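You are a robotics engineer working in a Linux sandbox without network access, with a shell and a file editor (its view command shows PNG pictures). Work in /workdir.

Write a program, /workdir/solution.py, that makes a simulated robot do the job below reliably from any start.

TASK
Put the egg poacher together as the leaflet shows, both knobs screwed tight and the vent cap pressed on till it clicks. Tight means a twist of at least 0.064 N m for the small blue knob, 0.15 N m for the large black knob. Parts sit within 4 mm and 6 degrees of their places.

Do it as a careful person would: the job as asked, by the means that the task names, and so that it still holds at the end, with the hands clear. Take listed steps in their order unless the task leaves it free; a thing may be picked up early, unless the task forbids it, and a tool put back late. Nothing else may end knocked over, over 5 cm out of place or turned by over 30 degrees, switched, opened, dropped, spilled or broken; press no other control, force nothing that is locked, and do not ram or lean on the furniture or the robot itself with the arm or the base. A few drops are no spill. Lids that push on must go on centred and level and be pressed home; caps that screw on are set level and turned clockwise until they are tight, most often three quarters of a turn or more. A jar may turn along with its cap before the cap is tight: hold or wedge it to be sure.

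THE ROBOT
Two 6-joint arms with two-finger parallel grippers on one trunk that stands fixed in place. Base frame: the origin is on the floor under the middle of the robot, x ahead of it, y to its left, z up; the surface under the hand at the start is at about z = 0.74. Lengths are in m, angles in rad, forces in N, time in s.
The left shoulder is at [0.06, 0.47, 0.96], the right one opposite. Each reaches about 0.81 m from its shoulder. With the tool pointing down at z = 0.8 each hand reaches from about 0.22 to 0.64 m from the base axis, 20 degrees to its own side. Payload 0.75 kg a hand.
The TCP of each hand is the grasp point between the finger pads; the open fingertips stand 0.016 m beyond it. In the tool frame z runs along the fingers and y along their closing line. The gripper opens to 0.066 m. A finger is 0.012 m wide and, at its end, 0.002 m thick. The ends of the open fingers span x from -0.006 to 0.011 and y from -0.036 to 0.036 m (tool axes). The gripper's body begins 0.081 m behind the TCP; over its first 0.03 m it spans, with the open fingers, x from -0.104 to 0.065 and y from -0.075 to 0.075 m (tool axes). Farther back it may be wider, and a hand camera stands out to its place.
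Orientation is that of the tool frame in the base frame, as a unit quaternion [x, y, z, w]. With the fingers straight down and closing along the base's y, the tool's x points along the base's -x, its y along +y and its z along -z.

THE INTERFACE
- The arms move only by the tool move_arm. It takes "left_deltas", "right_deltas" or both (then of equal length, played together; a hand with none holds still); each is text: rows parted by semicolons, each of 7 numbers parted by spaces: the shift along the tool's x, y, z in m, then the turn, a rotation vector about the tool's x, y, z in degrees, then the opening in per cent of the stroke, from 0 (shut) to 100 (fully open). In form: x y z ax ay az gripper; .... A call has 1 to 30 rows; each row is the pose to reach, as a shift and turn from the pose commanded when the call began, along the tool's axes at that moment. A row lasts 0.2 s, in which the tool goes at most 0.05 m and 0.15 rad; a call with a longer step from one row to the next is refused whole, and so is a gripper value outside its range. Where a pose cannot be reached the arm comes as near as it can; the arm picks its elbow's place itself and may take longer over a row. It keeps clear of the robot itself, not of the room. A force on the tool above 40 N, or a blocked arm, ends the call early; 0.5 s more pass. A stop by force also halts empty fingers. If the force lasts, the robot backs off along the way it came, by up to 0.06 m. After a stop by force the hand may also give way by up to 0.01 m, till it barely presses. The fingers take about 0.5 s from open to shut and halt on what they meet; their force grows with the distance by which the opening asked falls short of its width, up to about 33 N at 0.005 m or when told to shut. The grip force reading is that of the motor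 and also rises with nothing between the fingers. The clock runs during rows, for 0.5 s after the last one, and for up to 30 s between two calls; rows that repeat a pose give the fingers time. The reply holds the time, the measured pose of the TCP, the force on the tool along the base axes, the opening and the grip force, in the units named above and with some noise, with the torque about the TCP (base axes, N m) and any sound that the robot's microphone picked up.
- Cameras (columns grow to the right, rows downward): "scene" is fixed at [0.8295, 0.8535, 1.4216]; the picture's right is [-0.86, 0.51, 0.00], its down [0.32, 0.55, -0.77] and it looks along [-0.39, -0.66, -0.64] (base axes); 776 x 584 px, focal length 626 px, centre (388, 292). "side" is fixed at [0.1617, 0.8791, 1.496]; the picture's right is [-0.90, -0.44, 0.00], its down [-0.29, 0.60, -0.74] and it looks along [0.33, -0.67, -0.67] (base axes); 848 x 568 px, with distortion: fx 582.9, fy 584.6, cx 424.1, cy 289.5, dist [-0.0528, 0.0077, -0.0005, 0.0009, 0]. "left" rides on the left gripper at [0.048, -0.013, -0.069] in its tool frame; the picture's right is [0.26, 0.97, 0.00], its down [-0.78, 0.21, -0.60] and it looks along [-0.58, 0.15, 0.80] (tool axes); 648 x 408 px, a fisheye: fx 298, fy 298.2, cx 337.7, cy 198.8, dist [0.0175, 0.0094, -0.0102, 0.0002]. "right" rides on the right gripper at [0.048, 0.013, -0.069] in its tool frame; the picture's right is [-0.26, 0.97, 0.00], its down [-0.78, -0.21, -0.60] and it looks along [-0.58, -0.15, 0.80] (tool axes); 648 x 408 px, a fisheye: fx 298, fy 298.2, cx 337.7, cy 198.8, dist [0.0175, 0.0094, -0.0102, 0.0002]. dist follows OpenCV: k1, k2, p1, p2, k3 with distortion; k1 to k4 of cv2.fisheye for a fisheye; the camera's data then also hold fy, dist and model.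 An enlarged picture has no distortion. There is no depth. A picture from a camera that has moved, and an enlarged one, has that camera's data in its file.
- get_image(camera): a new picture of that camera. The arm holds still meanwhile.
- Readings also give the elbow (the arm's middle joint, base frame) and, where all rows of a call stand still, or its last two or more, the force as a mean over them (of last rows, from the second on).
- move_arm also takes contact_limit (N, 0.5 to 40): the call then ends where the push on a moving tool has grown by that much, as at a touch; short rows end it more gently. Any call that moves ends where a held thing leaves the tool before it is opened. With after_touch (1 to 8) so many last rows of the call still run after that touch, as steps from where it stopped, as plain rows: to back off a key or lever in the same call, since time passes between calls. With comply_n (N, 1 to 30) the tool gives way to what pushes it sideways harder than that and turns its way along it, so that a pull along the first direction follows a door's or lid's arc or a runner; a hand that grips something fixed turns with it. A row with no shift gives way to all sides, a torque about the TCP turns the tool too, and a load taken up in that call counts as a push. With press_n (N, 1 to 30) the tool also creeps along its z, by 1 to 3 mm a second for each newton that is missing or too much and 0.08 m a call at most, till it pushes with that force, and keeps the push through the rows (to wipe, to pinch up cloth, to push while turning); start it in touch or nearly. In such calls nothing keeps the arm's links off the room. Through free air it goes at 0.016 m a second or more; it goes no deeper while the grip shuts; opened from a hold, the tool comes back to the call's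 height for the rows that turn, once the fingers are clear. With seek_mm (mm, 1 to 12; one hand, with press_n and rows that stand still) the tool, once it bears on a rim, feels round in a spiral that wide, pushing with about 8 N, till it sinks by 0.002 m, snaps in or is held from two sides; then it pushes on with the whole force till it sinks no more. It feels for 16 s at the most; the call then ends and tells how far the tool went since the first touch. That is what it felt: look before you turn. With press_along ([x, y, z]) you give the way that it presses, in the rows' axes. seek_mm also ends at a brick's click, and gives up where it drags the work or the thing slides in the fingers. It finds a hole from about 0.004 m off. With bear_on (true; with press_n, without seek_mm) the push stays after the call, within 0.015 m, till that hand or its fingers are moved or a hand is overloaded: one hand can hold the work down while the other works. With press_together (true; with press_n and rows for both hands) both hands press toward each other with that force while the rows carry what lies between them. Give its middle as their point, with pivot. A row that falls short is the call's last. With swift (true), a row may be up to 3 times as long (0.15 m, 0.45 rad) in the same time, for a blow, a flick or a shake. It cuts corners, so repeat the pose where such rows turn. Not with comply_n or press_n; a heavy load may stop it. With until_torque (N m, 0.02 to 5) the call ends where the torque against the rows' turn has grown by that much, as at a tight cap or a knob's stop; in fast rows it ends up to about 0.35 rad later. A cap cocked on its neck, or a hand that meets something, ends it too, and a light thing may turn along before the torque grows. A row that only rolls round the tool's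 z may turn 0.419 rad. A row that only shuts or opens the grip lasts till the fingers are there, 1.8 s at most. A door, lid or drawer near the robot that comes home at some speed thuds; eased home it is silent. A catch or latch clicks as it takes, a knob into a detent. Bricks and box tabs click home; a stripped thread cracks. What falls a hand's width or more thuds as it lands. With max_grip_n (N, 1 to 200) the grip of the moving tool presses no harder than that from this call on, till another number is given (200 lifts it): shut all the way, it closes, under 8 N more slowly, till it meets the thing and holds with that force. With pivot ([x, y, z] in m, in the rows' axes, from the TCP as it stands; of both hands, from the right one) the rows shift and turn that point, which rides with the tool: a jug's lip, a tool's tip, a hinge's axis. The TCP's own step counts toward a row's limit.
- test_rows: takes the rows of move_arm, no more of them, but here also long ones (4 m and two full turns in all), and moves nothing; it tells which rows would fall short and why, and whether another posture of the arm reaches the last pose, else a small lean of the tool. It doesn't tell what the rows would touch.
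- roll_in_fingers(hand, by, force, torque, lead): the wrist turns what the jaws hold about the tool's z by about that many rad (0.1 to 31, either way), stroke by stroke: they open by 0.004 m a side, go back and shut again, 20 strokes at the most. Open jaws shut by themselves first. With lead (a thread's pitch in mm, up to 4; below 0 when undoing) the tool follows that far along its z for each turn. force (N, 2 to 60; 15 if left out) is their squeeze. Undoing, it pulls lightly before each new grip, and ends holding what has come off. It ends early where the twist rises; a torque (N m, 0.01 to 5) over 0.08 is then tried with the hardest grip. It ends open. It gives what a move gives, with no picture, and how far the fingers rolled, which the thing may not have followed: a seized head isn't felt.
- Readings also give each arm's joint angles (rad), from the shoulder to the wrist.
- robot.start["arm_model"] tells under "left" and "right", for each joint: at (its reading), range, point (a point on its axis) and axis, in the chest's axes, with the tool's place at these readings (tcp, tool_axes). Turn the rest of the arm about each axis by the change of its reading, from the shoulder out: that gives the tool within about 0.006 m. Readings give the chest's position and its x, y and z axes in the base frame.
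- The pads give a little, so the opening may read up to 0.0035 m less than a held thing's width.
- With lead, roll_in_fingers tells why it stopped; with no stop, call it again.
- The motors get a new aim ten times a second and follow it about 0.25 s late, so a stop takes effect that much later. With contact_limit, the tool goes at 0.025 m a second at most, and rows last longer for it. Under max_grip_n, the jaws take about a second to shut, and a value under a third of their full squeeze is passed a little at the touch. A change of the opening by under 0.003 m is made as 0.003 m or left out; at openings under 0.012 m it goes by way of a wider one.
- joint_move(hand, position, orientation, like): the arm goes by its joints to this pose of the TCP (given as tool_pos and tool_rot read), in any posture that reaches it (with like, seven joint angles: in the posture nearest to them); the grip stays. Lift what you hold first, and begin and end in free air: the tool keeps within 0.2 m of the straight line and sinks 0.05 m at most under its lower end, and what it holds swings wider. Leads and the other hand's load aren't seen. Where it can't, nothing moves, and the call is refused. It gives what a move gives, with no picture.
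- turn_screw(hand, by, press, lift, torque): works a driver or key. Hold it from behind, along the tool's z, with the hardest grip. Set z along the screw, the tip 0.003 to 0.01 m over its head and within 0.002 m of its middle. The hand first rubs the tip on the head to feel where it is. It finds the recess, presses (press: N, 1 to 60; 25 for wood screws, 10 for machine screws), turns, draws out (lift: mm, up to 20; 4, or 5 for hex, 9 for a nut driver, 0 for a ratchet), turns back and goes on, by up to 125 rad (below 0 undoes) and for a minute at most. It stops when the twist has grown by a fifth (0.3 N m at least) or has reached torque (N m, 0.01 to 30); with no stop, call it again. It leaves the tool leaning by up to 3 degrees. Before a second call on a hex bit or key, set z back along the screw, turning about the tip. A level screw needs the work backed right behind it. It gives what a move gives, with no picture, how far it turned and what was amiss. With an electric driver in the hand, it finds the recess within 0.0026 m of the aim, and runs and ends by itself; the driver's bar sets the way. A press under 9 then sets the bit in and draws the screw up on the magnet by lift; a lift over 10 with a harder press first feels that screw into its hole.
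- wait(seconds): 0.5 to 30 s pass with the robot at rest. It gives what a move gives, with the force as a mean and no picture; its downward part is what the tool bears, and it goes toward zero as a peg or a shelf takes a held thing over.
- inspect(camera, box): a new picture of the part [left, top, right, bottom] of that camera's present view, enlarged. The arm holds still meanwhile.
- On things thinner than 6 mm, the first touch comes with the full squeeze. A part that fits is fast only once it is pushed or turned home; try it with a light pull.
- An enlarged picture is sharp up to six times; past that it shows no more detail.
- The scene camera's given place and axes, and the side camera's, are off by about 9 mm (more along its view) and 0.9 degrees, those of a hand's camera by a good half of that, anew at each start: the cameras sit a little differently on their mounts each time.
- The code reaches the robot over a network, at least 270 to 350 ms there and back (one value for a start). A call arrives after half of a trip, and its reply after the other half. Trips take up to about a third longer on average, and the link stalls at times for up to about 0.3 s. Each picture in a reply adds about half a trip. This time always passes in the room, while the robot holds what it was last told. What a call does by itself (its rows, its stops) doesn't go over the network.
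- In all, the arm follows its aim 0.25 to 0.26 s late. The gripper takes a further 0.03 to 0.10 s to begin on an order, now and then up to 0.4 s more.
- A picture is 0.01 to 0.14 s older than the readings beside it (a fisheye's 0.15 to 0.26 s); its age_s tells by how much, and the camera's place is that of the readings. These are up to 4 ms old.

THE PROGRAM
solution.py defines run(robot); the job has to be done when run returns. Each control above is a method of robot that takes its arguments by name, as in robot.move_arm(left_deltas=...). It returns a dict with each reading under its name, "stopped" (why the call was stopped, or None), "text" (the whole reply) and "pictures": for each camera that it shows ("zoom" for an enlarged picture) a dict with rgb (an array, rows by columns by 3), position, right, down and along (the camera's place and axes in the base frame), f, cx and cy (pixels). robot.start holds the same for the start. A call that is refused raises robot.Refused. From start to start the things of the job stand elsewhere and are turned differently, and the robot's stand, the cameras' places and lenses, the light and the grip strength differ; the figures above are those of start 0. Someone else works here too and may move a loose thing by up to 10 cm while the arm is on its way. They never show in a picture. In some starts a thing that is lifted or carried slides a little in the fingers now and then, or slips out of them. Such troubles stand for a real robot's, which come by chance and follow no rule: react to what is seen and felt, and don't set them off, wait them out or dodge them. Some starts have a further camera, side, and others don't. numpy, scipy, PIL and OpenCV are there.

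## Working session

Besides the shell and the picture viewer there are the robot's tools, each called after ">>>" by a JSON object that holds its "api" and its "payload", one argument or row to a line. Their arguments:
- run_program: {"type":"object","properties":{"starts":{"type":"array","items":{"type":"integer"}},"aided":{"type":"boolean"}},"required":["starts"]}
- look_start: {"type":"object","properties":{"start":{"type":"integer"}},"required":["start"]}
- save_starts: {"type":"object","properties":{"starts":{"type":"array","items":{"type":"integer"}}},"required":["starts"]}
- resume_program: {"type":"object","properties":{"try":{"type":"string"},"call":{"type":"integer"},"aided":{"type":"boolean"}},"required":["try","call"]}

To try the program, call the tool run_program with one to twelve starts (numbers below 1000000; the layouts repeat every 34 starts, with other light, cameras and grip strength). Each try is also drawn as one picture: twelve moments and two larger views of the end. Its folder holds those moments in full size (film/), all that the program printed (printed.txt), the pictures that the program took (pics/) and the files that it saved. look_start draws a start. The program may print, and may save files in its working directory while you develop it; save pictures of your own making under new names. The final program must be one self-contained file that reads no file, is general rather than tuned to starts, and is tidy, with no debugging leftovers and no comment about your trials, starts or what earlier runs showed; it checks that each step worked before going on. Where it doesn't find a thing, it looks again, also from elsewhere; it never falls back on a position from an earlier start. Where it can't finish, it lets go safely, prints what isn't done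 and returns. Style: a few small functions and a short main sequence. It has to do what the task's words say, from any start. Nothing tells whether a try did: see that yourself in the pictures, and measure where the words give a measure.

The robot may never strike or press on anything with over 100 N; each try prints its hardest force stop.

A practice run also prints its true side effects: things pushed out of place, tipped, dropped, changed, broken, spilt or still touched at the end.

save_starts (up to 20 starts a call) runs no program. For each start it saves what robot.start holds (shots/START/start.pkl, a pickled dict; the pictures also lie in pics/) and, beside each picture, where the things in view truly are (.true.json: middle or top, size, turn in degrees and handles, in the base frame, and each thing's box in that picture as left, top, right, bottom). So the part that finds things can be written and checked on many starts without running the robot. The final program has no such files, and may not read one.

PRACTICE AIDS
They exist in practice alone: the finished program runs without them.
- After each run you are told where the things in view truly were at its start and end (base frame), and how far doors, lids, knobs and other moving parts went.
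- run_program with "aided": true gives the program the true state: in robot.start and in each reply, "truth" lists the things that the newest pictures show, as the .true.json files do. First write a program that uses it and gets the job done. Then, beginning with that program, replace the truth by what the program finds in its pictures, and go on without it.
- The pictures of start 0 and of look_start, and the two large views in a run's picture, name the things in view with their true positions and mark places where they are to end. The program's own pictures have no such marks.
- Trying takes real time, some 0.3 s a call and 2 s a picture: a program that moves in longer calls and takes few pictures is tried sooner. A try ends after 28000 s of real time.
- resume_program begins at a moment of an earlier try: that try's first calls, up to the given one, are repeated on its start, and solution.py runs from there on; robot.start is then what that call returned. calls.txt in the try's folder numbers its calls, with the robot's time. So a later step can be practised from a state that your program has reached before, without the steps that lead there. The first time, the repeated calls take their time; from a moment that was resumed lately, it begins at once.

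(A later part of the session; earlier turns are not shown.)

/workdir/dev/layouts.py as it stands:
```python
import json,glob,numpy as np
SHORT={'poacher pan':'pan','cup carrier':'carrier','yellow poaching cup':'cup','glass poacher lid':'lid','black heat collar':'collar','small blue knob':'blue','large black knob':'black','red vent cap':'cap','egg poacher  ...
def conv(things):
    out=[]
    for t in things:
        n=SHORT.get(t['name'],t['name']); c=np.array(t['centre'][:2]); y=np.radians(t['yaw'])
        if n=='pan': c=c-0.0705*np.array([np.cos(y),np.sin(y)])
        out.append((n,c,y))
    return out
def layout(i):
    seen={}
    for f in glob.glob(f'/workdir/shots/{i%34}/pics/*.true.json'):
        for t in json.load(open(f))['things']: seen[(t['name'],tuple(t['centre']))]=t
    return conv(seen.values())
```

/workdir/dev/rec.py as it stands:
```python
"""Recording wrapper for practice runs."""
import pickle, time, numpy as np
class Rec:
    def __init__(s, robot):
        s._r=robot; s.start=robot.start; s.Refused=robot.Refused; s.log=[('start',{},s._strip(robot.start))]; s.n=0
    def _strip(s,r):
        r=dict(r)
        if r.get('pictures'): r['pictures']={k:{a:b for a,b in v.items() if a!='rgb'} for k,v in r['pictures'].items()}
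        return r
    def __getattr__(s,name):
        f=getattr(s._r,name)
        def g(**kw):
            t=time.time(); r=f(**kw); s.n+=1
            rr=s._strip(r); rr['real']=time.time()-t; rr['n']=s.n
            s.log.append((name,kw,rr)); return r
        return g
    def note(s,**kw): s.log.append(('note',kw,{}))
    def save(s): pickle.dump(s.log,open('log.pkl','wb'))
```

```bash
cd /workdir; export OMP_NUM_THREADS=1; cat dev/smoke.py; (python3 dev/smoke.py 30 2>&1 | tail -12 > /tmp/a.txt & python3 dev/smoke.py 27 2>&1 | tail -12 > /tmp/b.txt; wait); cat /tmp/a.txt /tmp/b.txt; python3 -m pyflakes solution.py 2>&1 | head
```

```text
"""Run solution.py on a kinematic fake robot with the vision run for real a few times but its results faked."""
import sys,os,pickle,collections,time; sys.path.insert(0,'/workdir/dev')
import numpy as np, types
from layouts import layout
S=types.ModuleType('S'); sys.modules['S']=S; exec(compile(open('/workdir/solution.py').read(),'solution.py','exec'),S.__dict__)
os.makedirs('/tmp/smoke',exist_ok=True); os.chdir('/tmp/smoke'); open('log.txt','w').close()
i=int(sys.argv[1]); start=pickle.load(open(f'/workdir/shots/{i}/start.pkl','rb'))
import glob; L=pickle.load(open(sorted(glob.glob(f'/workdir/runs/018_start{i}/log.pkl'))[0],'rb')); start['truth']=L[0][2]['truth']
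P=dict(pan=S.PAN,carrier=S.CARRIER,lid=S.LID,cup=S.CUP,collar=S.COLLAR,blue=S.BLUE_KNOB,black=S.BLACK_KNOB,cap=S.CAP)
B=[]; _init=S.Bench.__init__
def init(s,r): _init(s,r); B.append(s)
S.Bench.__init__=init
class Robot:
    class Refused(Exception): pass
    def __init__(s): s.start=start; s.now={k:v for k,v in start.items() if k!='pictures'}; s.turns=0; s.bears=0; s.t=0
    def move_arm(s,**k):
        h='left' if 'left_deltas' in k else 'right'; a=getattr(B[0],h); rows=np.array([r.split() for r in k[h+'_deltas'].split(';')],float); assert len(rows)<=30 and (rows[:,6]>=0).all() and (rows[:,6]<=100.001).all()
        d=np.diff(np.vstack([np.zeros(7),rows]),axis=0); m=3 if k.get('swift') else 1; assert S.norm(d[:,:3]).max()<.05*m
        q=a.q; half=a.play(a.wanted[-1])/2
        for c in a.wanted: c=2*c-a.holding(c)+a.sag+.003; q=c-np.clip(c-q,-half,half)
        if getattr(a,'stiff',0): q=np.r_[a.q[:5],q[5]]
        J=np.zeros(7); J[S.JOINTS]=q; w=rows[-1,6]/100*S.STROKE
        if w==0: w=0 if len(rows)==1 and getattr(s,'dropped',0) else S.GRIPS[a.load.part][1]*1e-3 if a.load else .036
        s.dropped=len(rows)==3 and rows[0,6]>0 and not rows[:,:6].any()
        s.t+=.2*len(rows)+.85; stop=None
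        if 'until_torque' in k: s.turns+=1; stop='torque' if s.turns%10 in(9,0) else None
        s.now.update({h+'_joint angles':J,h+'_tool_pos':a.chain(q)[0][:3,3],h+'_opening':w,'stopped':stop,'text':'','heard':'snap' if a.stiff>22 else '','time_s':s.t}); return dict(s.now)
    def get_image(s,camera):
        a=getattr(B[0],camera); c=a.chain(a.q)[0]@a.stated_mount; p=dict(start['pictures'][camera]); p.update(position=c[:3,3],right=c[:3,0],down=c[:3,1],along=c[:3,2])
        return {'pictures':{camera:p},'truth':start['truth']}
    def wait(s,seconds): return dict(s.now)
_send=S.Arm.send
def send(a,commands,*x,**k): a.wanted=np.array(commands); return _send(a,commands,*x,**k)
S.Arm.send=send; _bear=S.Arm.bear
def bear(a,n): a.stiff=n; return _bear(a,n)
S.Arm.bear=bear; S.Arm.stiff=0; _fo=S.Arm.follow
def follow(a,*x,**k): a.stiff=0; return _fo(a,*x,**k)
S.Arm.follow=follow
count=collections.Counter()
def fake(name,result,key=lambda *a,**k:0,times=1):
    real=getattr(S,name)
    def f(*a,**k):
        tag=(name,sys._getframe(1).f_code.co_name,key(*a,**k)); count[tag]+=1
        if count[tag]<=times: real(*a,**k)
        r=result(*a,**k)
        if name=='fit_edges' and hasattr(S,'remember'): S.remember(r)
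        return r
    setattr(S,name,f)
true=lambda:[S.Thing(P[n],S.upright(c,S.TABLE,y)) for n,c,y in layout(i) if n in P]
mk=lambda pose:S.Fit(pose.copy(),np.eye(6)*1e-6,1,.8,.2)
fake('fit_edges',lambda v,m,g,*a,**k:mk(g),times=4)
fake('find',lambda v,part,box=S.AREA,height=S.TABLE,*a,**k:[mk(t.pose) for t in (B[0].things or true()) if t.part is part and (t.xy>box[0]).all() and (t.xy<box[1]).all()],lambda v,part,*a,**k:part.name)
fake('yaw_votes',lambda *a:np.zeros(len(S.YAWS)),lambda v,part,o:part.name)
fake('identify',lambda *a:true())
g=np.stack(np.meshgrid(*(np.arange(*s,.01) for s in S.AREA.T),indexing='ij'),-1).reshape(-1,2)
fake('map_table',lambda *a:(g,np.minimum(g[:,0]-.195,.72-g[:,0])))
fake('candidates',lambda v,part,box,h:[box.mean(0)]); fake('filling',lambda *a:1); R=np.random.default_rng(0); fake('end_vote',lambda v,part,pose:R.uniform(-1,1)+(3 if pose[2,2]>.9 and R.random()<.2 else 0))
if len(sys.argv)>2: S.which=lambda r:int(sys.argv[2])
S.cv2=types.SimpleNamespace(**{**{k:getattr(S.cv2,k) for k in dir(S.cv2)},'imwrite':lambda *a:0})
t=time.time(); r=Robot(); S.run(r); print('smoke ended, robot time %.0f, cpu %.0f'%(r.t,time.time()-t))
Trying again, as it was dropped on purpose.
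Trying again, as it was dropped on purpose.
Trying again, as no grip reaches the black knob.
Trying again, as no grip reaches the black knob.
The egg poacher is put together.
smoke ended, robot time 1175, cpu 51
Trying again, as no grip reaches the blue knob.
Trying again, as no grip reaches the blue knob.
Trying again, as it was dropped on purpose.
Trying again, as no grip reaches the collar.
Trying again, as no grip reaches the collar.
Trying again, as no grip reaches the collar.
Trying again, as no grip reaches the collar.
Trying again, as no grip reaches the collar.
Trying again, as no grip reaches the collar.
Trying again, as no grip reaches the collar.
Not done, as the collar could not be handled. Not fitted: collar, black knob, vent cap.
smoke ended, robot time 781, cpu 115
python3.13: No module named pyflakes
```

>>> {"api": "run_program", "payload": {
  "starts": [241,245,247,250,253,255,258,260,264,265,268,269],
  "aided": true
}}

```text
start 241: the program ran to its end; ended at 556 s after 291 calls; force stops 0; side effects: none; picture: runs/026_start241/film.png
truly, at the start (base frame, m): poacher pan middle [0.578, -0.06, 0.771], turned -34.0 degrees; cup carrier middle [0.546, 0.246, 0.751], turned -83.0 degrees; yellow poaching cup middle [0.309, 0.193, 0.764], turned 80.0 degrees; yellow poaching cup middle [0.442, 0.453, 0.764], turned 82.0 degrees; yellow poaching cup middle [0.575, 0.445, 0.764], turned 29.0 degrees; yellow poaching cup middle [0.645, 0.115, 0.764], turned 180.0 degrees; glass poacher lid middle [0.52, -0.27, 0.771], turned -130.0 degrees; black heat collar middle [0.312, -0.454, 0.744], turned 41.0 degrees; small blue knob middle [0.322, 0.086, 0.75], turned 133.0 degrees; large black knob middle [0.533, -0.479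, 0.754], turned -85.0 degrees; red vent cap middle [0.694, -0.465, 0.748], turned -124.0 degrees; egg poacher leaflet middle [0.822, 0.12, 0.873], turned -90.0 degrees
truly, at the end (base frame, m): poacher pan middle [0.384, -0.01, 0.771], turned -35.0 degrees; cup carrier middle [0.327, 0.03, 0.797], turned -125.0 degrees; yellow poaching cup middle [0.309, 0.193, 0.764], turned 80.0 degrees; yellow poaching cup middle [0.442, 0.453, 0.764], turned 82.0 degrees; yellow poaching cup middle [0.575, 0.445, 0.764], turned 29.0 degrees; yellow poaching cup middle [0.645, 0.115, 0.764], turned 180.0 degrees; glass poacher lid middle [0.52, -0.27, 0.771], turned -130.0 degrees; black heat collar middle [0.312, -0.454, 0.744], turned 41.0 degrees; small blue knob middle [0.396, 0.177, 0.75], turned 148.0 degrees; large black knob middle [0.533, -0.479, 0.754], turned -85.0 degrees; red vent cap middle [0.694, -0.465, 0.748], turned -124.0 degrees
Trying again, as the carrier is not as it was.
Trying again, as it was dropped on purpose.
Trying again, as the carrier is not in the hand.
Trying again, as the carrier is not in the hand.
Trying again, as the carrier is not in the hand.
Trying again, as the carrier is not in the hand.
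Trying again, as the carrier is not in the hand.
Trying again, as the carrier is not in the hand.
Not done, as the carrier could not be handled. Not fitted: collar, carrier, cup, black knob, cup, cup, cup, blue knob, lid, vent cap.

start 245: the program ran to its end; ended at 1500 s after 767 calls; force stops 0; side effects: none; picture: runs/026_start245/film.png
truly, at the start (base frame, m): poacher pan middle [0.578, -0.176, 0.771], turned -37.0 degrees; cup carrier middle [0.515, 0.125, 0.751], turned -70.0 degrees; yellow poaching cup middle [0.352, 0.317, 0.764], turned 21.0 degrees; yellow poaching cup middle [0.461, 0.327, 0.764], turned 67.0 degrees; yellow poaching cup middle [0.654, 0.285, 0.764], turned -177.0 degrees; yellow poaching cup middle [0.657, 0.037, 0.764], turned 163.0 degrees; glass poacher lid middle [0.583, -0.37, 0.771], turned -125.0 degrees; black heat collar middle [0.48, -0.656, 0.744], turned -133.0 degrees; small blue knob middle [0.545, 0.288, 0.75], turned -1.0 degrees; large black knob middle [0.38, -0.436, 0.754], turned -23.0 degrees; red vent cap middle [0.367, -0.512, 0.748], turned 152.0 degrees
truly, at the end (base frame, m): poacher pan middle [0.376, -0.026, 0.771], turned -29.0 degrees; cup carrier middle [0.316, 0.009, 0.797], turned -117.0 degrees; yellow poaching cup middle [0.299, 0.061, 0.787], turned 111.0 degrees; yellow poaching cup middle [0.368, 0.026, 0.787], turned 17.0 degrees; yellow poaching cup middle [0.263, -0.007, 0.787], turned -166.0 degrees; yellow poaching cup middle [0.332, -0.043, 0.787], turned -74.0 degrees; glass poacher lid middle [0.315, 0.01, 0.827], turned -30.0 degrees; black heat collar middle [0.315, 0.009, 0.846], turned -160.0 degrees; small blue knob middle [0.316, 0.009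, 0.812], turned 113.0 degrees; large black knob middle [0.315, 0.01, 0.865], turned 58.0 degrees; red vent cap middle [0.364, -0.018, 0.852], turned -49.0 degrees
Trying again, as the left arm was stopped: stopped in row 1 (left hand): the held thing left the tool; the commanded pose is now the measured one.
Trying again, as the left arm was stopped: stopped in row 5 (left hand): the held thing left the tool; the commanded pose is now the measured one.
Trying again, as the left arm was stopped: stopped in row 3 (left hand): the held thing left the tool; the commanded pose is now the measured one.
Trying again, as the cup is not as it was.
Trying again, as it was dropped on purpose.
The egg poacher is put together.

start 247: the program ran to its end; ended at 2202 s after 1067 calls; force stops 0; side effects: none; picture: runs/026_start247/film.png
truly, at the start (base frame, m): poacher pan middle [0.556, -0.086, 0.771], turned -24.0 degrees; cup carrier middle [0.565, 0.225, 0.751], turned -70.0 degrees; yellow poaching cup middle [0.417, 0.452, 0.764], turned -9.0 degrees; yellow poaching cup middle [0.612, 0.43, 0.764], turned -178.0 degrees; yellow poaching cup middle [0.702, 0.325, 0.764], turned 173.0 degrees; yellow poaching cup middle [0.704, 0.13, 0.764], turned 175.0 degrees; glass poacher lid middle [0.557, -0.263, 0.771], turned -127.0 degrees; black heat collar middle [0.269, -0.362, 0.744], turned -27.0 degrees; small blue knob middle [0.39, 0.21, 0.75], turned -93.0 degrees; large black knob middle [0.664, -0.502, 0.754], turned -36.0 degrees; red vent cap middle [0.59, -0.516, 0.748], turned 59.0 degrees
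truly, at the end (base frame, m): poacher pan middle [0.38, -0.006, 0.771], turned -24.0 degrees; cup carrier middle [0.316, 0.022, 0.797], turned -112.0 degrees; yellow poaching cup middle [0.295, 0.073, 0.787], turned 113.0 degrees; yellow poaching cup middle [0.337, -0.028, 0.787], turned -65.0 degrees; yellow poaching cup middle [0.265, 0.001, 0.787], turned -156.0 degrees; yellow poaching cup middle [0.366, 0.044, 0.787], turned 26.0 degrees; glass poacher lid middle [0.313, 0.022, 0.827], turned -24.0 degrees; black heat collar middle [0.312, 0.022, 0.846], turned 9.0 degrees; small blue knob middle [0.316, 0.022, 0.812], turned -166.0 degrees; large black knob middle [0.523, 0.173, 0.756], turned -160.0 degrees; red vent cap middle [0.59, -0.516, 0.748], turned 59.0 degrees
Trying again, as the cup is not as it was.
Trying again, as it was dropped on purpose.
Trying again, as it was dropped on purpose.
Trying again, as the black knob is not as it was.
Trying again, as the black knob is not as it was.
Trying again, as the black knob is nowhere in sight.
Trying again, as the black knob is nowhere in sight.
Trying again, as the black knob is nowhere in sight.
Trying again, as the black knob is nowhere in sight.
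Trying again, as the black knob is nowhere in sight.
Not done, as the black knob could not be handled. Not fitted: black knob, vent cap.

start 250: the program ran to its end; ended at 1432 s after 696 calls; force stops 0; side effects: none; picture: runs/026_start250/film.png
truly, at the start (base frame, m): poacher pan middle [0.567, -0.084, 0.771], turned -38.0 degrees; cup carrier middle [0.515, 0.225, 0.751], turned -70.0 degrees; yellow poaching cup middle [0.393, 0.45, 0.764], turned 6.0 degrees; yellow poaching cup middle [0.561, 0.479, 0.764], turned -68.0 degrees; yellow poaching cup middle [0.627, 0.369, 0.764], turned -175.0 degrees; yellow poaching cup middle [0.657, 0.116, 0.764], turned 179.0 degrees; glass poacher lid middle [0.574, -0.255, 0.771], turned -148.0 degrees; black heat collar middle [0.337, -0.484, 0.744], turned 39.0 degrees; small blue knob middle [0.33, -0.151, 0.75], turned 112.0 degrees; large black knob middle [0.362, -0.406, 0.754], turned 104.0 degrees; red vent cap middle [0.676, -0.501, 0.748], turned 90.0 degrees
truly, at the end (base frame, m): poacher pan middle [0.38, -0.022, 0.771], turned -33.0 degrees; cup carrier middle [0.321, 0.017, 0.797], turned -124.0 degrees; yellow poaching cup middle [0.311, 0.071, 0.788], turned 101.0 degrees; yellow poaching cup middle [0.376, 0.027, 0.787], turned 12.0 degrees; yellow poaching cup middle [0.266, 0.007, 0.788], turned -169.0 degrees; yellow poaching cup middle [0.332, -0.039, 0.787], turned -77.0 degrees; glass poacher lid middle [0.419, -0.102, 0.825], turned -34.0 degrees; black heat collar middle [0.337, -0.484, 0.744], turned 39.0 degrees; small blue knob middle [0.321, 0.017, 0.812], turned -76.0 degrees; large black knob middle [0.362, -0.406, 0.754], turned 104.0 degrees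; red vent cap middle [0.676, -0.501, 0.748], turned 90.0 degrees
Trying again, as it was dropped on purpose.
Trying again, as the lid is nowhere in sight.
Trying again, as the lid is nowhere in sight.
Trying again, as the lid is nowhere in sight.
Trying again, as the lid is nowhere in sight.
Trying again, as the lid is nowhere in sight.
Trying again, as the lid is nowhere in sight.
Trying again, as the lid is nowhere in sight.
Not done, as the lid could not be handled. Not fitted: collar, black knob, lid, vent cap.

start 253: the program ran to its end; ended at 1728 s after 843 calls; force stops 0; side effects: none; picture: runs/026_start253/film.png
truly, at the start (base frame, m): poacher pan middle [0.578, -0.06, 0.771], turned -34.0 degrees; cup carrier middle [0.435, 0.184, 0.751], turned -48.0 degrees; yellow poaching cup middle [0.479, 0.456, 0.764], turned -105.0 degrees; yellow poaching cup middle [0.696, 0.459, 0.764], turned -167.0 degrees; yellow poaching cup middle [0.591, 0.389, 0.764], turned 161.0 degrees; yellow poaching cup middle [0.659, 0.142, 0.764], turned 171.0 degrees; glass poacher lid middle [0.506, -0.316, 0.771], turned -133.0 degrees; black heat collar middle [0.308, -0.09, 0.744], turned -123.0 degrees; small blue knob middle [0.681, 0.248, 0.75], turned 98.0 degrees; large black knob middle [0.613, -0.51, 0.754], turned 106.0 degrees; red vent cap middle [0.528, -0.504, 0.748], turned -120.0 degrees
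truly, at the end (base frame, m): poacher pan middle [0.377, -0.002, 0.771], turned -31.0 degrees; cup carrier middle [0.317, 0.034, 0.797], turned -31.0 degrees; yellow poaching cup middle [0.303, 0.087, 0.787], turned 105.0 degrees; yellow poaching cup middle [0.264, 0.02, 0.787], turned -166.0 degrees; yellow poaching cup middle [0.371, 0.047, 0.787], turned 15.0 degrees; yellow poaching cup middle [0.331, -0.019, 0.787], turned -74.0 degrees; glass poacher lid middle [0.318, 0.036, 0.827], turned -31.0 degrees; black heat collar middle [0.318, 0.036, 0.846], turned -151.0 degrees; small blue knob middle [0.317, 0.034, 0.812], turned -103.0 degrees; large black knob middle [0.318, 0.036, 0.865], turned -52.0 degrees; red vent cap middle [0.366, 0.007, 0.852], turned 27.0 degrees
Trying again, as it was dropped on purpose.
Trying again, as the pan is not where it was.
Trying again, as the pan is not where it was.
Trying again, as it was dropped on purpose.
Trying again, as no grip reaches the collar.
The egg poacher is put together.

start 255: the program ran to its end; ended at 1822 s after 876 calls; force stops 0; side effects: gr lid knob on the floor; picture: runs/026_start255/film.png
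truly, at the start (base frame, m): poacher pan middle [0.59, -0.033, 0.771], turned -39.0 degrees; cup carrier middle [0.565, 0.275, 0.751], turned -70.0 degrees; yellow poaching cup middle [0.295, 0.451, 0.764], turned -160.0 degrees; yellow poaching cup middle [0.628, 0.544, 0.764], turned -34.0 degrees; yellow poaching cup middle [0.749, 0.464, 0.764], turned 171.0 degrees; yellow poaching cup middle [0.72, 0.179, 0.764], turned -177.0 degrees; glass poacher lid middle [0.483, -0.224, 0.771], turned -121.0 degrees; black heat collar middle [0.442, -0.446, 0.744], turned -101.0 degrees; small blue knob middle [0.284, 0.153, 0.75], turned -108.0 degrees; large black knob middle [0.702, -0.327, 0.754], turned 118.0 degrees; red vent cap middle [0.601, -0.447, 0.748], turned 61.0 degrees
truly, at the end (base frame, m): poacher pan middle [0.381, -0.002, 0.771], turned -30.0 degrees; cup carrier middle [0.32, 0.033, 0.797], turned -119.0 degrees; yellow poaching cup middle [0.306, 0.087, 0.787], turned 106.0 degrees; yellow poaching cup middle [0.374, 0.047, 0.787], turned 14.0 degrees; yellow poaching cup middle [0.337, -0.021, 0.787], turned -72.0 degrees; yellow poaching cup middle [0.267, 0.017, 0.787], turned -165.0 degrees; glass poacher lid middle [0.32, 0.033, 0.827], turned -27.0 degrees; black heat collar middle [0.32, 0.034, 0.846], turned -38.0 degrees; small blue knob middle [0.32, 0.033, 0.812], turned 43.0 degrees; large black knob middle [0.786, 0.766, 0.016], turned 117.0 degrees; red vent cap middle [0.601, -0.447, 0.748], turned 61.0 degrees
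Trying again, as the cup is not as it was.
Trying again, as it was dropped on purpose.
Trying again, as the black knob is nowhere in sight.
Trying again, as the black knob is nowhere in sight.
Trying again, as the black knob is nowhere in sight.
Trying again, as the black knob is nowhere in sight.
Trying again, as the black knob is nowhere in sight.
Trying again, as the black knob is nowhere in sight.
Trying again, as the black knob is nowhere in sight.
Not done, as the black knob could not be handled. Not fitted: black knob, vent cap.

start 258: the program ran to its end; ended at 1943 s after 961 calls; force stops 0; side effects: none; picture: runs/026_start258/film.png
truly, at the start (base frame, m): poacher pan middle [0.532, -0.017, 0.771], turned -43.0 degrees; cup carrier middle [0.479, 0.315, 0.751], turned -82.0 degrees; yellow poaching cup middle [0.315, 0.509, 0.764], turned -35.0 degrees; yellow poaching cup middle [0.57, 0.542, 0.764], turned -19.0 degrees; yellow poaching cup middle [0.768, 0.503, 0.764], turned -124.0 degrees; yellow poaching cup middle [0.649, 0.232, 0.764], turned -178.0 degrees; glass poacher lid middle [0.525, -0.173, 0.771], turned -132.0 degrees; black heat collar middle [0.34, -0.369, 0.744], turned 33.0 degrees; small blue knob middle [0.273, 0.251, 0.75], turned -50.0 degrees; large black knob middle [0.522, -0.372, 0.754], turned -176.0 degrees; red vent cap middle [0.517, -0.448, 0.748], turned 65.0 degrees
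truly, at the end (base frame, m): poacher pan middle [0.375, 0.002, 0.771], turned -23.0 degrees; cup carrier middle [0.311, 0.03, 0.797], turned -113.0 degrees; yellow poaching cup middle [0.361, 0.051, 0.787], turned 22.0 degrees; yellow poaching cup middle [0.291, 0.082, 0.787], turned 112.0 degrees; yellow poaching cup middle [0.26, 0.009, 0.787], turned -159.0 degrees; yellow poaching cup middle [0.332, -0.021, 0.787], turned -69.0 degrees; glass poacher lid middle [0.31, 0.029, 0.827], turned -23.0 degrees; black heat collar middle [0.31, 0.028, 0.846], turned 74.0 degrees; small blue knob middle [0.311, 0.03, 0.812], turned 87.0 degrees; large black knob middle [0.186, 0.014, 0.756], turned -134.0 degrees; red vent cap middle [0.517, -0.448, 0.748], turned 65.0 degrees
Trying again, as the cup is not as it was.
Trying again, as the right arm was stopped: stopped in row 7 (right hand): the arm was blocked; the commanded pose is now the measured one.
Trying again, as it was dropped on purpose.
Trying again, as it was dropped on purpose.
Trying again, as the black knob is nowhere in sight.
Trying again, as the black knob is nowhere in sight.
Trying again, as the black knob is nowhere in sight.
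Trying again, as no grip reaches the black knob.
Trying again, as the black knob is nowhere in sight.
Trying again, as the black knob is nowhere in sight.
Trying again, as the black knob is nowhere in sight.
Not done, as the black knob could not be handled. Not fitted: black knob, vent cap.

start 260: the program ran to its end; ended at 396 s after 193 calls; force stops 7, the hardest at 56 N; side effects: gr carrier is still touched; gr lifter is still touched; picture: runs/026_start260/film.png
truly, at the start (base frame, m): poacher pan middle [0.496, 0.024, 0.771], turned -41.0 degrees; cup carrier middle [0.515, 0.325, 0.751], turned -70.0 degrees; yellow poaching cup middle [0.305, 0.513, 0.764], turned 136.0 degrees; yellow poaching cup middle [0.494, 0.565, 0.764], turned -112.0 degrees; yellow poaching cup middle [0.776, 0.525, 0.764], turned -125.0 degrees; yellow poaching cup middle [0.656, 0.246, 0.764], turned 166.0 degrees; glass poacher lid middle [0.53, -0.152, 0.771], turned -138.0 degrees; black heat collar middle [0.237, -0.156, 0.744], turned -80.0 degrees; small blue knob middle [0.347, 0.318, 0.75], turned -30.0 degrees; large black knob middle [0.476, -0.335, 0.754], turned -89.0 degrees; red vent cap middle [0.575, -0.342, 0.748], turned 57.0 degrees
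truly, at the end (base frame, m): poacher pan middle [0.422, 0.156, 0.771], turned -30.0 degrees; cup carrier middle [0.365, 0.186, 0.808], turned 38.0 degrees; yellow poaching cup middle [0.305, 0.513, 0.764], turned 136.0 degrees; yellow poaching cup middle [0.494, 0.565, 0.764], turned -112.0 degrees; yellow poaching cup middle [0.776, 0.525, 0.764], turned -125.0 degrees; yellow poaching cup middle [0.656, 0.246, 0.764], turned 166.0 degrees; glass poacher lid middle [0.529, -0.154, 0.771], turned -137.0 degrees; black heat collar middle [0.237, -0.156, 0.744], turned -80.0 degrees; small blue knob middle [0.362, 0.19, 0.827], turned 128.0 degrees; large black knob middle [0.476, -0.335, 0.754], turned -89.0 degrees; red vent cap middle [0.575, -0.342, 0.748], turned 57.0 degrees; egg poacher leaflet middle [0.822, 0.22, 0.873], turned -90.0 degrees
Trying again, as it was dropped on purpose.
Trying again, as the blue knob doesn't go in.
Trying again, as the left arm was stopped: stopped in row 9 (left hand): the force on the tool passed its limit at 50 N (the readings are from after the stop); the commanded pose is now the measured one.
Trying again, as the left arm was stopped: stopped in row 10 (left hand): the force on the tool passed its limit at 45 N (the readings are from after the stop); the commanded pose is now the measured one.
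Trying again, as the left arm was stopped: stopped in row 10 (left hand): the force on the tool passed its limit at 44 N (the readings are from after the stop); the commanded pose is now the measured one.
Trying again, as the left arm was stopped: stopped in row 3 (left hand): the force on the tool passed its limit at 44 N (the readings are from after the stop); the commanded pose is now the measured one.
Trying again, as the left arm was stopped: stopped in row 10 (left hand): the force on the tool passed its limit at 40 N (the readings are from after the stop); the commanded pose is now the measured one.
Trying again, as the left arm was stopped: stopped in row 2 (left hand): the force on the tool passed its limit at 45 N (the readings are from after the stop); the commanded pose is now the measured one.
Not done, as the blue knob could not be handled. Not fitted: black knob, collar, cup, blue knob, cup, cup, cup, lid, vent cap.
The hand is not clear, as the left arm was stopped: stopped in row 10 (left hand): the force on the tool passed its limit at 56 N (the readings are from after the stop); the commanded pose is now the measured one.

start 264: the program ran to its end; ended at 1723 s after 822 calls; force stops 0; side effects: none; picture: runs/026_start264/film.png
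truly, at the start (base frame, m): poacher pan middle [0.578, -0.16, 0.771], turned -34.0 degrees; cup carrier middle [0.526, 0.12, 0.751], turned -71.0 degrees; yellow poaching cup middle [0.328, 0.101, 0.764], turned -113.0 degrees; yellow poaching cup middle [0.49, 0.304, 0.764], turned -176.0 degrees; yellow poaching cup middle [0.694, 0.344, 0.764], turned -68.0 degrees; yellow poaching cup middle [0.645, 0.015, 0.764], turned 180.0 degrees; glass poacher lid middle [0.415, -0.292, 0.771], turned -130.0 degrees; black heat collar middle [0.421, -0.614, 0.744], turned 154.0 degrees; small blue knob middle [0.273, -0.088, 0.75], turned 139.0 degrees; large black knob middle [0.439, -0.509, 0.754], turned 89.0 degrees; red vent cap middle [0.694, -0.412, 0.748], turned -146.0 degrees
truly, at the end (base frame, m): poacher pan middle [0.373, -0.022, 0.771], turned -30.0 degrees; cup carrier middle [0.312, 0.013, 0.797], turned -119.0 degrees; yellow poaching cup middle [0.297, 0.066, 0.787], turned 107.0 degrees; yellow poaching cup middle [0.366, 0.029, 0.787], turned 22.0 degrees; yellow poaching cup middle [0.258, -0.001, 0.787], turned -165.0 degrees; yellow poaching cup middle [0.327, -0.04, 0.787], turned -73.0 degrees; glass poacher lid middle [0.313, 0.012, 0.827], turned -31.0 degrees; black heat collar middle [0.313, 0.012, 0.846], turned -115.0 degrees; small blue knob middle [0.312, 0.013, 0.812], turned -58.0 degrees; large black knob middle [0.313, 0.012, 0.865], turned -44.0 degrees; red vent cap middle [0.361, -0.017, 0.852], turned 61.0 degrees
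Trying again, as the lid is not in the hand.
Trying again, as the collar is not as it was.
Trying again, as it was dropped on purpose.
The egg poacher is put together.

start 265: the program ran to its end; ended at 833 s after 481 calls; force stops 0; side effects: none; picture: runs/026_start265/film.png
truly, at the start (base frame, m): poacher pan middle [0.578, -0.19, 0.771], turned -27.0 degrees; cup carrier middle [0.509, 0.127, 0.751], turned -70.0 degrees; yellow poaching cup middle [0.303, 0.022, 0.764], turned -76.0 degrees; yellow poaching cup middle [0.441, 0.37, 0.764], turned -40.0 degrees; yellow poaching cup middle [0.619, 0.358, 0.764], turned 45.0 degrees; yellow poaching cup middle [0.652, 0.037, 0.764], turned 176.0 degrees; glass poacher lid middle [0.483, -0.364, 0.771], turned -122.0 degrees; black heat collar middle [0.426, -0.562, 0.744], turned 139.0 degrees; small blue knob middle [0.307, -0.164, 0.75], turned -26.0 degrees; large black knob middle [0.762, -0.51, 0.754], turned -164.0 degrees; red vent cap middle [0.684, -0.405, 0.748], turned -75.0 degrees
truly, at the end (base frame, m): poacher pan middle [0.386, -0.006, 0.771], turned -31.0 degrees; cup carrier middle [0.327, 0.03, 0.797], turned -120.0 degrees; yellow poaching cup middle [0.236, 0.184, 0.764], turned -72.0 degrees; yellow poaching cup middle [0.441, 0.37, 0.764], turned -40.0 degrees; yellow poaching cup middle [0.619, 0.358, 0.764], turned 45.0 degrees; yellow poaching cup middle [0.652, 0.037, 0.764], turned 176.0 degrees; glass poacher lid middle [0.483, -0.364, 0.771], turned -122.0 degrees; black heat collar middle [0.426, -0.562, 0.744], turned 139.0 degrees; small blue knob middle [0.294, -0.042, 0.756], turned 0.0 degrees; large black knob middle [0.762, -0.51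, 0.754], turned -164.0 degrees; red vent cap middle [0.684, -0.405, 0.748], turned -75.0 degrees
Trying again, as it was dropped on purpose.
Trying again, as the blue knob is nowhere in sight.
Trying again, as the blue knob is nowhere in sight.
Trying again, as the blue knob is nowhere in sight.
Trying again, as the blue knob is nowhere in sight.
Trying again, as the blue knob is nowhere in sight.
Trying again, as the blue knob is nowhere in sight.
Trying again, as the blue knob is nowhere in sight.
Not done, as the blue knob could not be handled. Not fitted: collar, cup, cup, blue knob, cup, black knob, cup, lid, vent cap.

start 268: the program ran to its end; ended at 1917 s after 987 calls; force stops 0; side effects: none; picture: runs/026_start268/film.png
truly, at the start (base frame, m): poacher pan middle [0.578, -0.16, 0.771], turned -34.0 degrees; cup carrier middle [0.444, 0.15, 0.751], turned -60.0 degrees; yellow poaching cup middle [0.417, 0.424, 0.764], turned -120.0 degrees; yellow poaching cup middle [0.592, 0.393, 0.764], turned 94.0 degrees; yellow poaching cup middle [0.694, 0.337, 0.764], turned -176.0 degrees; yellow poaching cup middle [0.652, 0.032, 0.764], turned 174.0 degrees; glass poacher lid middle [0.543, -0.382, 0.771], turned -120.0 degrees; black heat collar middle [0.32, -0.196, 0.744], turned 57.0 degrees; small blue knob middle [0.315, -0.075, 0.75], turned -172.0 degrees; large black knob middle [0.65, -0.6, 0.754], turned 128.0 degrees; red vent cap middle [0.721, -0.419, 0.748], turned 45.0 degrees
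truly, at the end (base frame, m): poacher pan middle [0.366, -0.015, 0.771], turned -33.0 degrees; cup carrier middle [0.307, 0.023, 0.797], turned -32.0 degrees; yellow poaching cup middle [0.295, 0.077, 0.787], turned 102.0 degrees; yellow poaching cup middle [0.361, 0.035, 0.787], turned 13.0 degrees; yellow poaching cup middle [0.253, 0.01, 0.787], turned -168.0 degrees; yellow poaching cup middle [0.319, -0.03, 0.787], turned -76.0 degrees; glass poacher lid middle [0.305, 0.024, 0.827], turned -34.0 degrees; black heat collar middle [0.305, 0.023, 0.846], turned 73.0 degrees; small blue knob middle [0.307, 0.023, 0.812], turned -2.0 degrees; large black knob middle [0.305, 0.024, 0.865], turned 151.0 degrees; red vent cap middle [0.352, -0.007, 0.852], turned -178.0 degrees
Trying again, as it was dropped on purpose.
Trying again, as it was dropped on purpose.
Trying again, as the black knob is nowhere in sight.
Trying again, as the black knob is nowhere in sight.
Trying again, as the black knob is nowhere in sight.
Trying again, as no grip reaches the black knob.
The egg poacher is put together.

start 269: the program ran to its end; ended at 710 s after 348 calls; force stops 8, the hardest at 52 N; side effects: gr poach cup3 is still touched; picture: runs/026_start269/film.png
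truly, at the start (base frame, m): poacher pan middle [0.628, -0.11, 0.771], turned -34.0 degrees; cup carrier middle [0.554, 0.198, 0.751], turned -78.0 degrees; yellow poaching cup middle [0.747, 0.396, 0.764], turned 164.0 degrees; yellow poaching cup middle [0.414, 0.406, 0.764], turned 59.0 degrees; yellow poaching cup middle [0.542, 0.412, 0.764], turned 79.0 degrees; yellow poaching cup middle [0.703, 0.111, 0.764], turned -179.0 degrees; glass poacher lid middle [0.611, -0.272, 0.771], turned -145.0 degrees; black heat collar middle [0.366, -0.171, 0.744], turned -58.0 degrees; small blue knob middle [0.291, 0.086, 0.75], turned 37.0 degrees; large black knob middle [0.666, -0.486, 0.754], turned -143.0 degrees; red vent cap middle [0.323, -0.33, 0.748], turned 177.0 degrees
truly, at the end (base frame, m): poacher pan middle [0.381, 0.004, 0.771], turned -29.0 degrees; cup carrier middle [0.319, 0.04, 0.797], turned -116.0 degrees; yellow poaching cup middle [0.338, -0.014, 0.787], turned -74.0 degrees; yellow poaching cup middle [0.373, 0.057, 0.787], turned 19.0 degrees; yellow poaching cup middle [0.301, 0.092, 0.787], turned 109.0 degrees; yellow poaching cup middle [0.49, 0.223, 0.77], turned -153.0 degrees; glass poacher lid middle [0.611, -0.272, 0.771], turned -145.0 degrees; black heat collar middle [0.366, -0.171, 0.744], turned -58.0 degrees; small blue knob middle [0.319, 0.04, 0.812], turned -149.0 degrees; large black knob middle [0.666, -0.486, 0.754], turned -143.0 degrees; red vent cap middle [0.323, -0.33, 0.748], turned 177.0 degrees; egg poacher leaflet middle [0.872, 0.07, 0.873], turned -90.0 degrees
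Trying again, as the cup is not in the hand.
Trying again, as the left arm was stopped: stopped in row 3 (left hand): the force on the tool passed its limit at 40 N (the readings are from after the stop); the commanded pose is now the measured one.
Trying again, as the left arm was stopped: stopped in row 3 (left hand): the force on the tool passed its limit at 52 N (the readings are from after the stop); the commanded pose is now the measured one.
Trying again, as the left arm was stopped: stopped in row 3 (left hand): the force on the tool passed its limit at 51 N (the readings are from after the stop); the commanded pose is now the measured one.
Trying again, as the left arm was stopped: stopped in row 2 (left hand): the force on the tool passed its limit at 46 N (the readings are from after the stop); the commanded pose is now the measured one.
Trying again, as the left arm was stopped: stopped in row 2 (left hand): the force on the tool passed its limit at 48 N (the readings are from after the stop); the commanded pose is now the measured one.
Trying again, as the left arm was stopped: stopped in row 2 (left hand): the force on the tool passed its limit at 41 N (the readings are from after the stop); the commanded pose is now the measured one.
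Trying again, as the left arm was stopped: stopped in row 2 (left hand): the force on the tool passed its limit at 40 N (the readings are from after the stop); the commanded pose is now the measured one.
Not done, as the cup could not be handled. Not fitted: collar, black knob, cup, vent cap, lid.
The hand is not clear, as the left arm was stopped: stopped in row 2 (left hand): the force on the tool passed its limit at 40 N (the readings are from after the stop); the commanded pose is now the measured one.
```

```bash
cd /workdir
cat /tmp/l.sh; grep -n "INSTALLED cup" runs/026_start269/log.txt | cut -c1-100; awk '/INSTALLED cup/{n++} n>=3' runs/026_start269/log.txt | head -60 | cut -c1-220
```

```text
# l.sh run from to [width] [exclude]
sed 's/  */ /g; s/\[ /[/g' /workdir/runs/$1/log.txt | awk -F'[][]' -v a=$2 -v b=$3 '$2>=a && $2<=b' | grep -v "checkpoint\|${5:-XXXX}" | cut -c1-${4:-165}
118:[223] INSTALLED cup TRUE off seat [ 1.4 -0.4  1.2] tilt 0 yaw 0 t 488
139:[255] INSTALLED cup TRUE off seat [-0.6 -0.6  0.2] tilt 0 yaw 1 t 539
172:[298] INSTALLED cup TRUE off seat [ 0.8 -1.1  0.2] tilt 0 yaw -3 t 619
[298] INSTALLED cup TRUE off seat [ 0.8 -1.1  0.2] tilt 0 yaw -3 t 619
[298] checkpoint cup6
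[300]  sight l cup slack 30 True m 0.70 s 1.00 err [11.2 -4.   0.9] yaw -1 votes 0.88
[302]  sight l cup slack 5 True m 0.67 s 0.92 err [10.5 -3.4  1.2] yaw -0 votes 1.13
[305]  sight l cup slack 2 True m 0.73 s 0.75 err [10.8 -3.7  1.3] yaw -0 votes 1.23
[311] SAID Trying again, as the cup is not in the hand. @ persist>assemble>install>fetch>set_aside>pick>close_on>check_grip
[311] FELL cup [716.3  94.5 740. ] err [ 8.3 -1.5  0.5] yaw -13
[312]   bear 2 err [4.4 0.4 4.2] yaw -13
[313]   released err [ 3.9 -0.4  3.7] yaw -13
[316]  sight l cup slack 130 True m 0.68 s 1.00 err [10.2 -4.9  0.8] yaw -1 votes 0.34
[318]  sight l cup slack 130 True m 0.75 s 1.00 err [10.5 -4.9  0.9] yaw -0 votes 1.07
[320]  sight l cup slack 130 True m 0.73 s 1.00 err [10.3 -4.7  0.9] yaw -0 votes 1.26
[320] POSTURE cup True level 0 tilt 0 head 0 middle [718.2  91.4 764.5] TRUE [(array([338., -14., 787.]), 0), (array([373.,  57., 787.]), 0), (array([301.,  92., 787.]), 0), (array([708.,  96., 764.]), 0)]
[320]  sight l cup slack 3 True m 0.66 s 1.00 err [10.2 -4.9  0.8] yaw -1 votes 0.33
[320]  sight l cup slack 3 True m 0.75 s 1.00 err [10.5 -4.9  0.9] yaw 0 votes 1.06
[320]  sight l cup slack 3 True m 0.73 s 1.00 err [10.3 -4.7  0.9] yaw -0 votes 1.25
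[320] RECOVERED cup level 0 err [10.3 -4.7  0.9] yaw -0
[322]  sight l cup slack 30 True m 0.71 s 1.00 err [10.6 -4.   1.1] yaw -0 votes 1.47
[324]  sight l cup slack 5 True m 0.71 s 1.00 err [10.6 -4.4  1.1] yaw -0 votes 1.87
[326]  sight l cup slack 2 True m 0.64 s 0.83 err [10.6 -4.6  1.3] yaw -0 votes 2.11
[334]  load l cup open 2.1 m 0.04/0.05/0.03/0.11 s 0.61 change [0. 0. 0. 0. 0. 0.] err [ 21.  -19.9  40. ] yaw -7 TILT 41
[334] PICKED left cup lean 51
[336]  load l cup open 2.3 m 0.00/0.01/0.01/0.01 s 0.58 change [0. 0. 0. 0. 0. 0.] err [ 30.6 -22.   32.1] yaw -24 TILT 73
[337]   ! stopped in row 3 (left hand): the force on the tool passed its limit at 40 N (the readings are from after the stop); the commanded pose is now the measured one
[337] SAID Trying again, as the left arm was stopped: stopped in row 3 (left hand): the force on the tool passed its limit at 40 N (the readings are from after the stop); the commanded pose is now the measured one. @ per
[339]  load l cup open 2.3 m 0.00/0.00/0.00/0.00 s 0.59 change [0. 0. 0. 0. 0. 0.] err [ 27.6 -17.2  31. ] yaw -15 TILT 64
[340]   ! stopped in row 3 (left hand): the force on the tool passed its limit at 52 N (the readings are from after the stop); the commanded pose is now the measured one
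[340] SAID Trying again, as the left arm was stopped: stopped in row 3 (left hand): the force on the tool passed its limit at 52 N (the readings are from after the stop); the commanded pose is now the measured one. @ per
[342]  load l cup open 2.3 m 0.00/0.00/0.00/0.02 s 0.59 change [0. 0. 0. 0. 0. 0.] err [ 26.3 -17.9  30.6] yaw -16 TILT 63
[343]   ! stopped in row 3 (left hand): the force on the tool passed its limit at 51 N (the readings are from after the stop); the commanded pose is now the measured one
[343] SAID Trying again, as the left arm was stopped: stopped in row 3 (left hand): the force on the tool passed its limit at 51 N (the readings are from after the stop); the commanded pose is now the measured one. @ per
[344]   ! stopped in row 2 (left hand): the force on the tool passed its limit at 46 N (the readings are from after the stop); the commanded pose is now the measured one
[344] SAID Trying again, as the left arm was stopped: stopped in row 2 (left hand): the force on the tool passed its limit at 46 N (the readings are from after the stop); the commanded pose is now the measured one. @ per
[345]   ! stopped in row 2 (left hand): the force on the tool passed its limit at 48 N (the readings are from after the stop); the commanded pose is now the measured one
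[345] SAID Trying again, as the left arm was stopped: stopped in row 2 (left hand): the force on the tool passed its limit at 48 N (the readings are from after the stop); the commanded pose is now the measured one. @ per
[346]   ! stopped in row 2 (left hand): the force on the tool passed its limit at 41 N (the readings are from after the stop); the commanded pose is now the measured one
[346] SAID Trying again, as the left arm was stopped: stopped in row 2 (left hand): the force on the tool passed its limit at 41 N (the readings are from after the stop); the commanded pose is now the measured one. @ per
[347]   ! stopped in row 2 (left hand): the force on the tool passed its limit at 40 N (the readings are from after the stop); the commanded pose is now the measured one
[347] SAID Trying again, as the left arm was stopped: stopped in row 2 (left hand): the force on the tool passed its limit at 40 N (the readings are from after the stop); the commanded pose is now the measured one. @ per
[347] SAID Not done, as the cup could not be handled. Not fitted: collar, black knob, cup, vent cap, lid. @ run>persist
[348]   ! stopped in row 2 (left hand): the force on the tool passed its limit at 40 N (the readings are from after the stop); the commanded pose is now the measured one
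[348] SAID The hand is not clear, as the left arm was stopped: stopped in row 2 (left hand): the force on the tool passed its limit at 40 N (the readings are from after the stop); the commanded pose is now the measured o
[348] END t 710 cup [ 0.2 -0.9  0.2] tilt 0 yaw 0 ; carrier [-0.3  1.8 -0.2] tilt 0 yaw 3 ; cup [ 1.1 -1.2  0.2] tilt 0 yaw 0 ; blue [0.  0.  1.2] tilt 0 ; cup [ 0.8 -1.1  0.2] tilt 0 yaw -3 ; pan [319.3  38.2]
```

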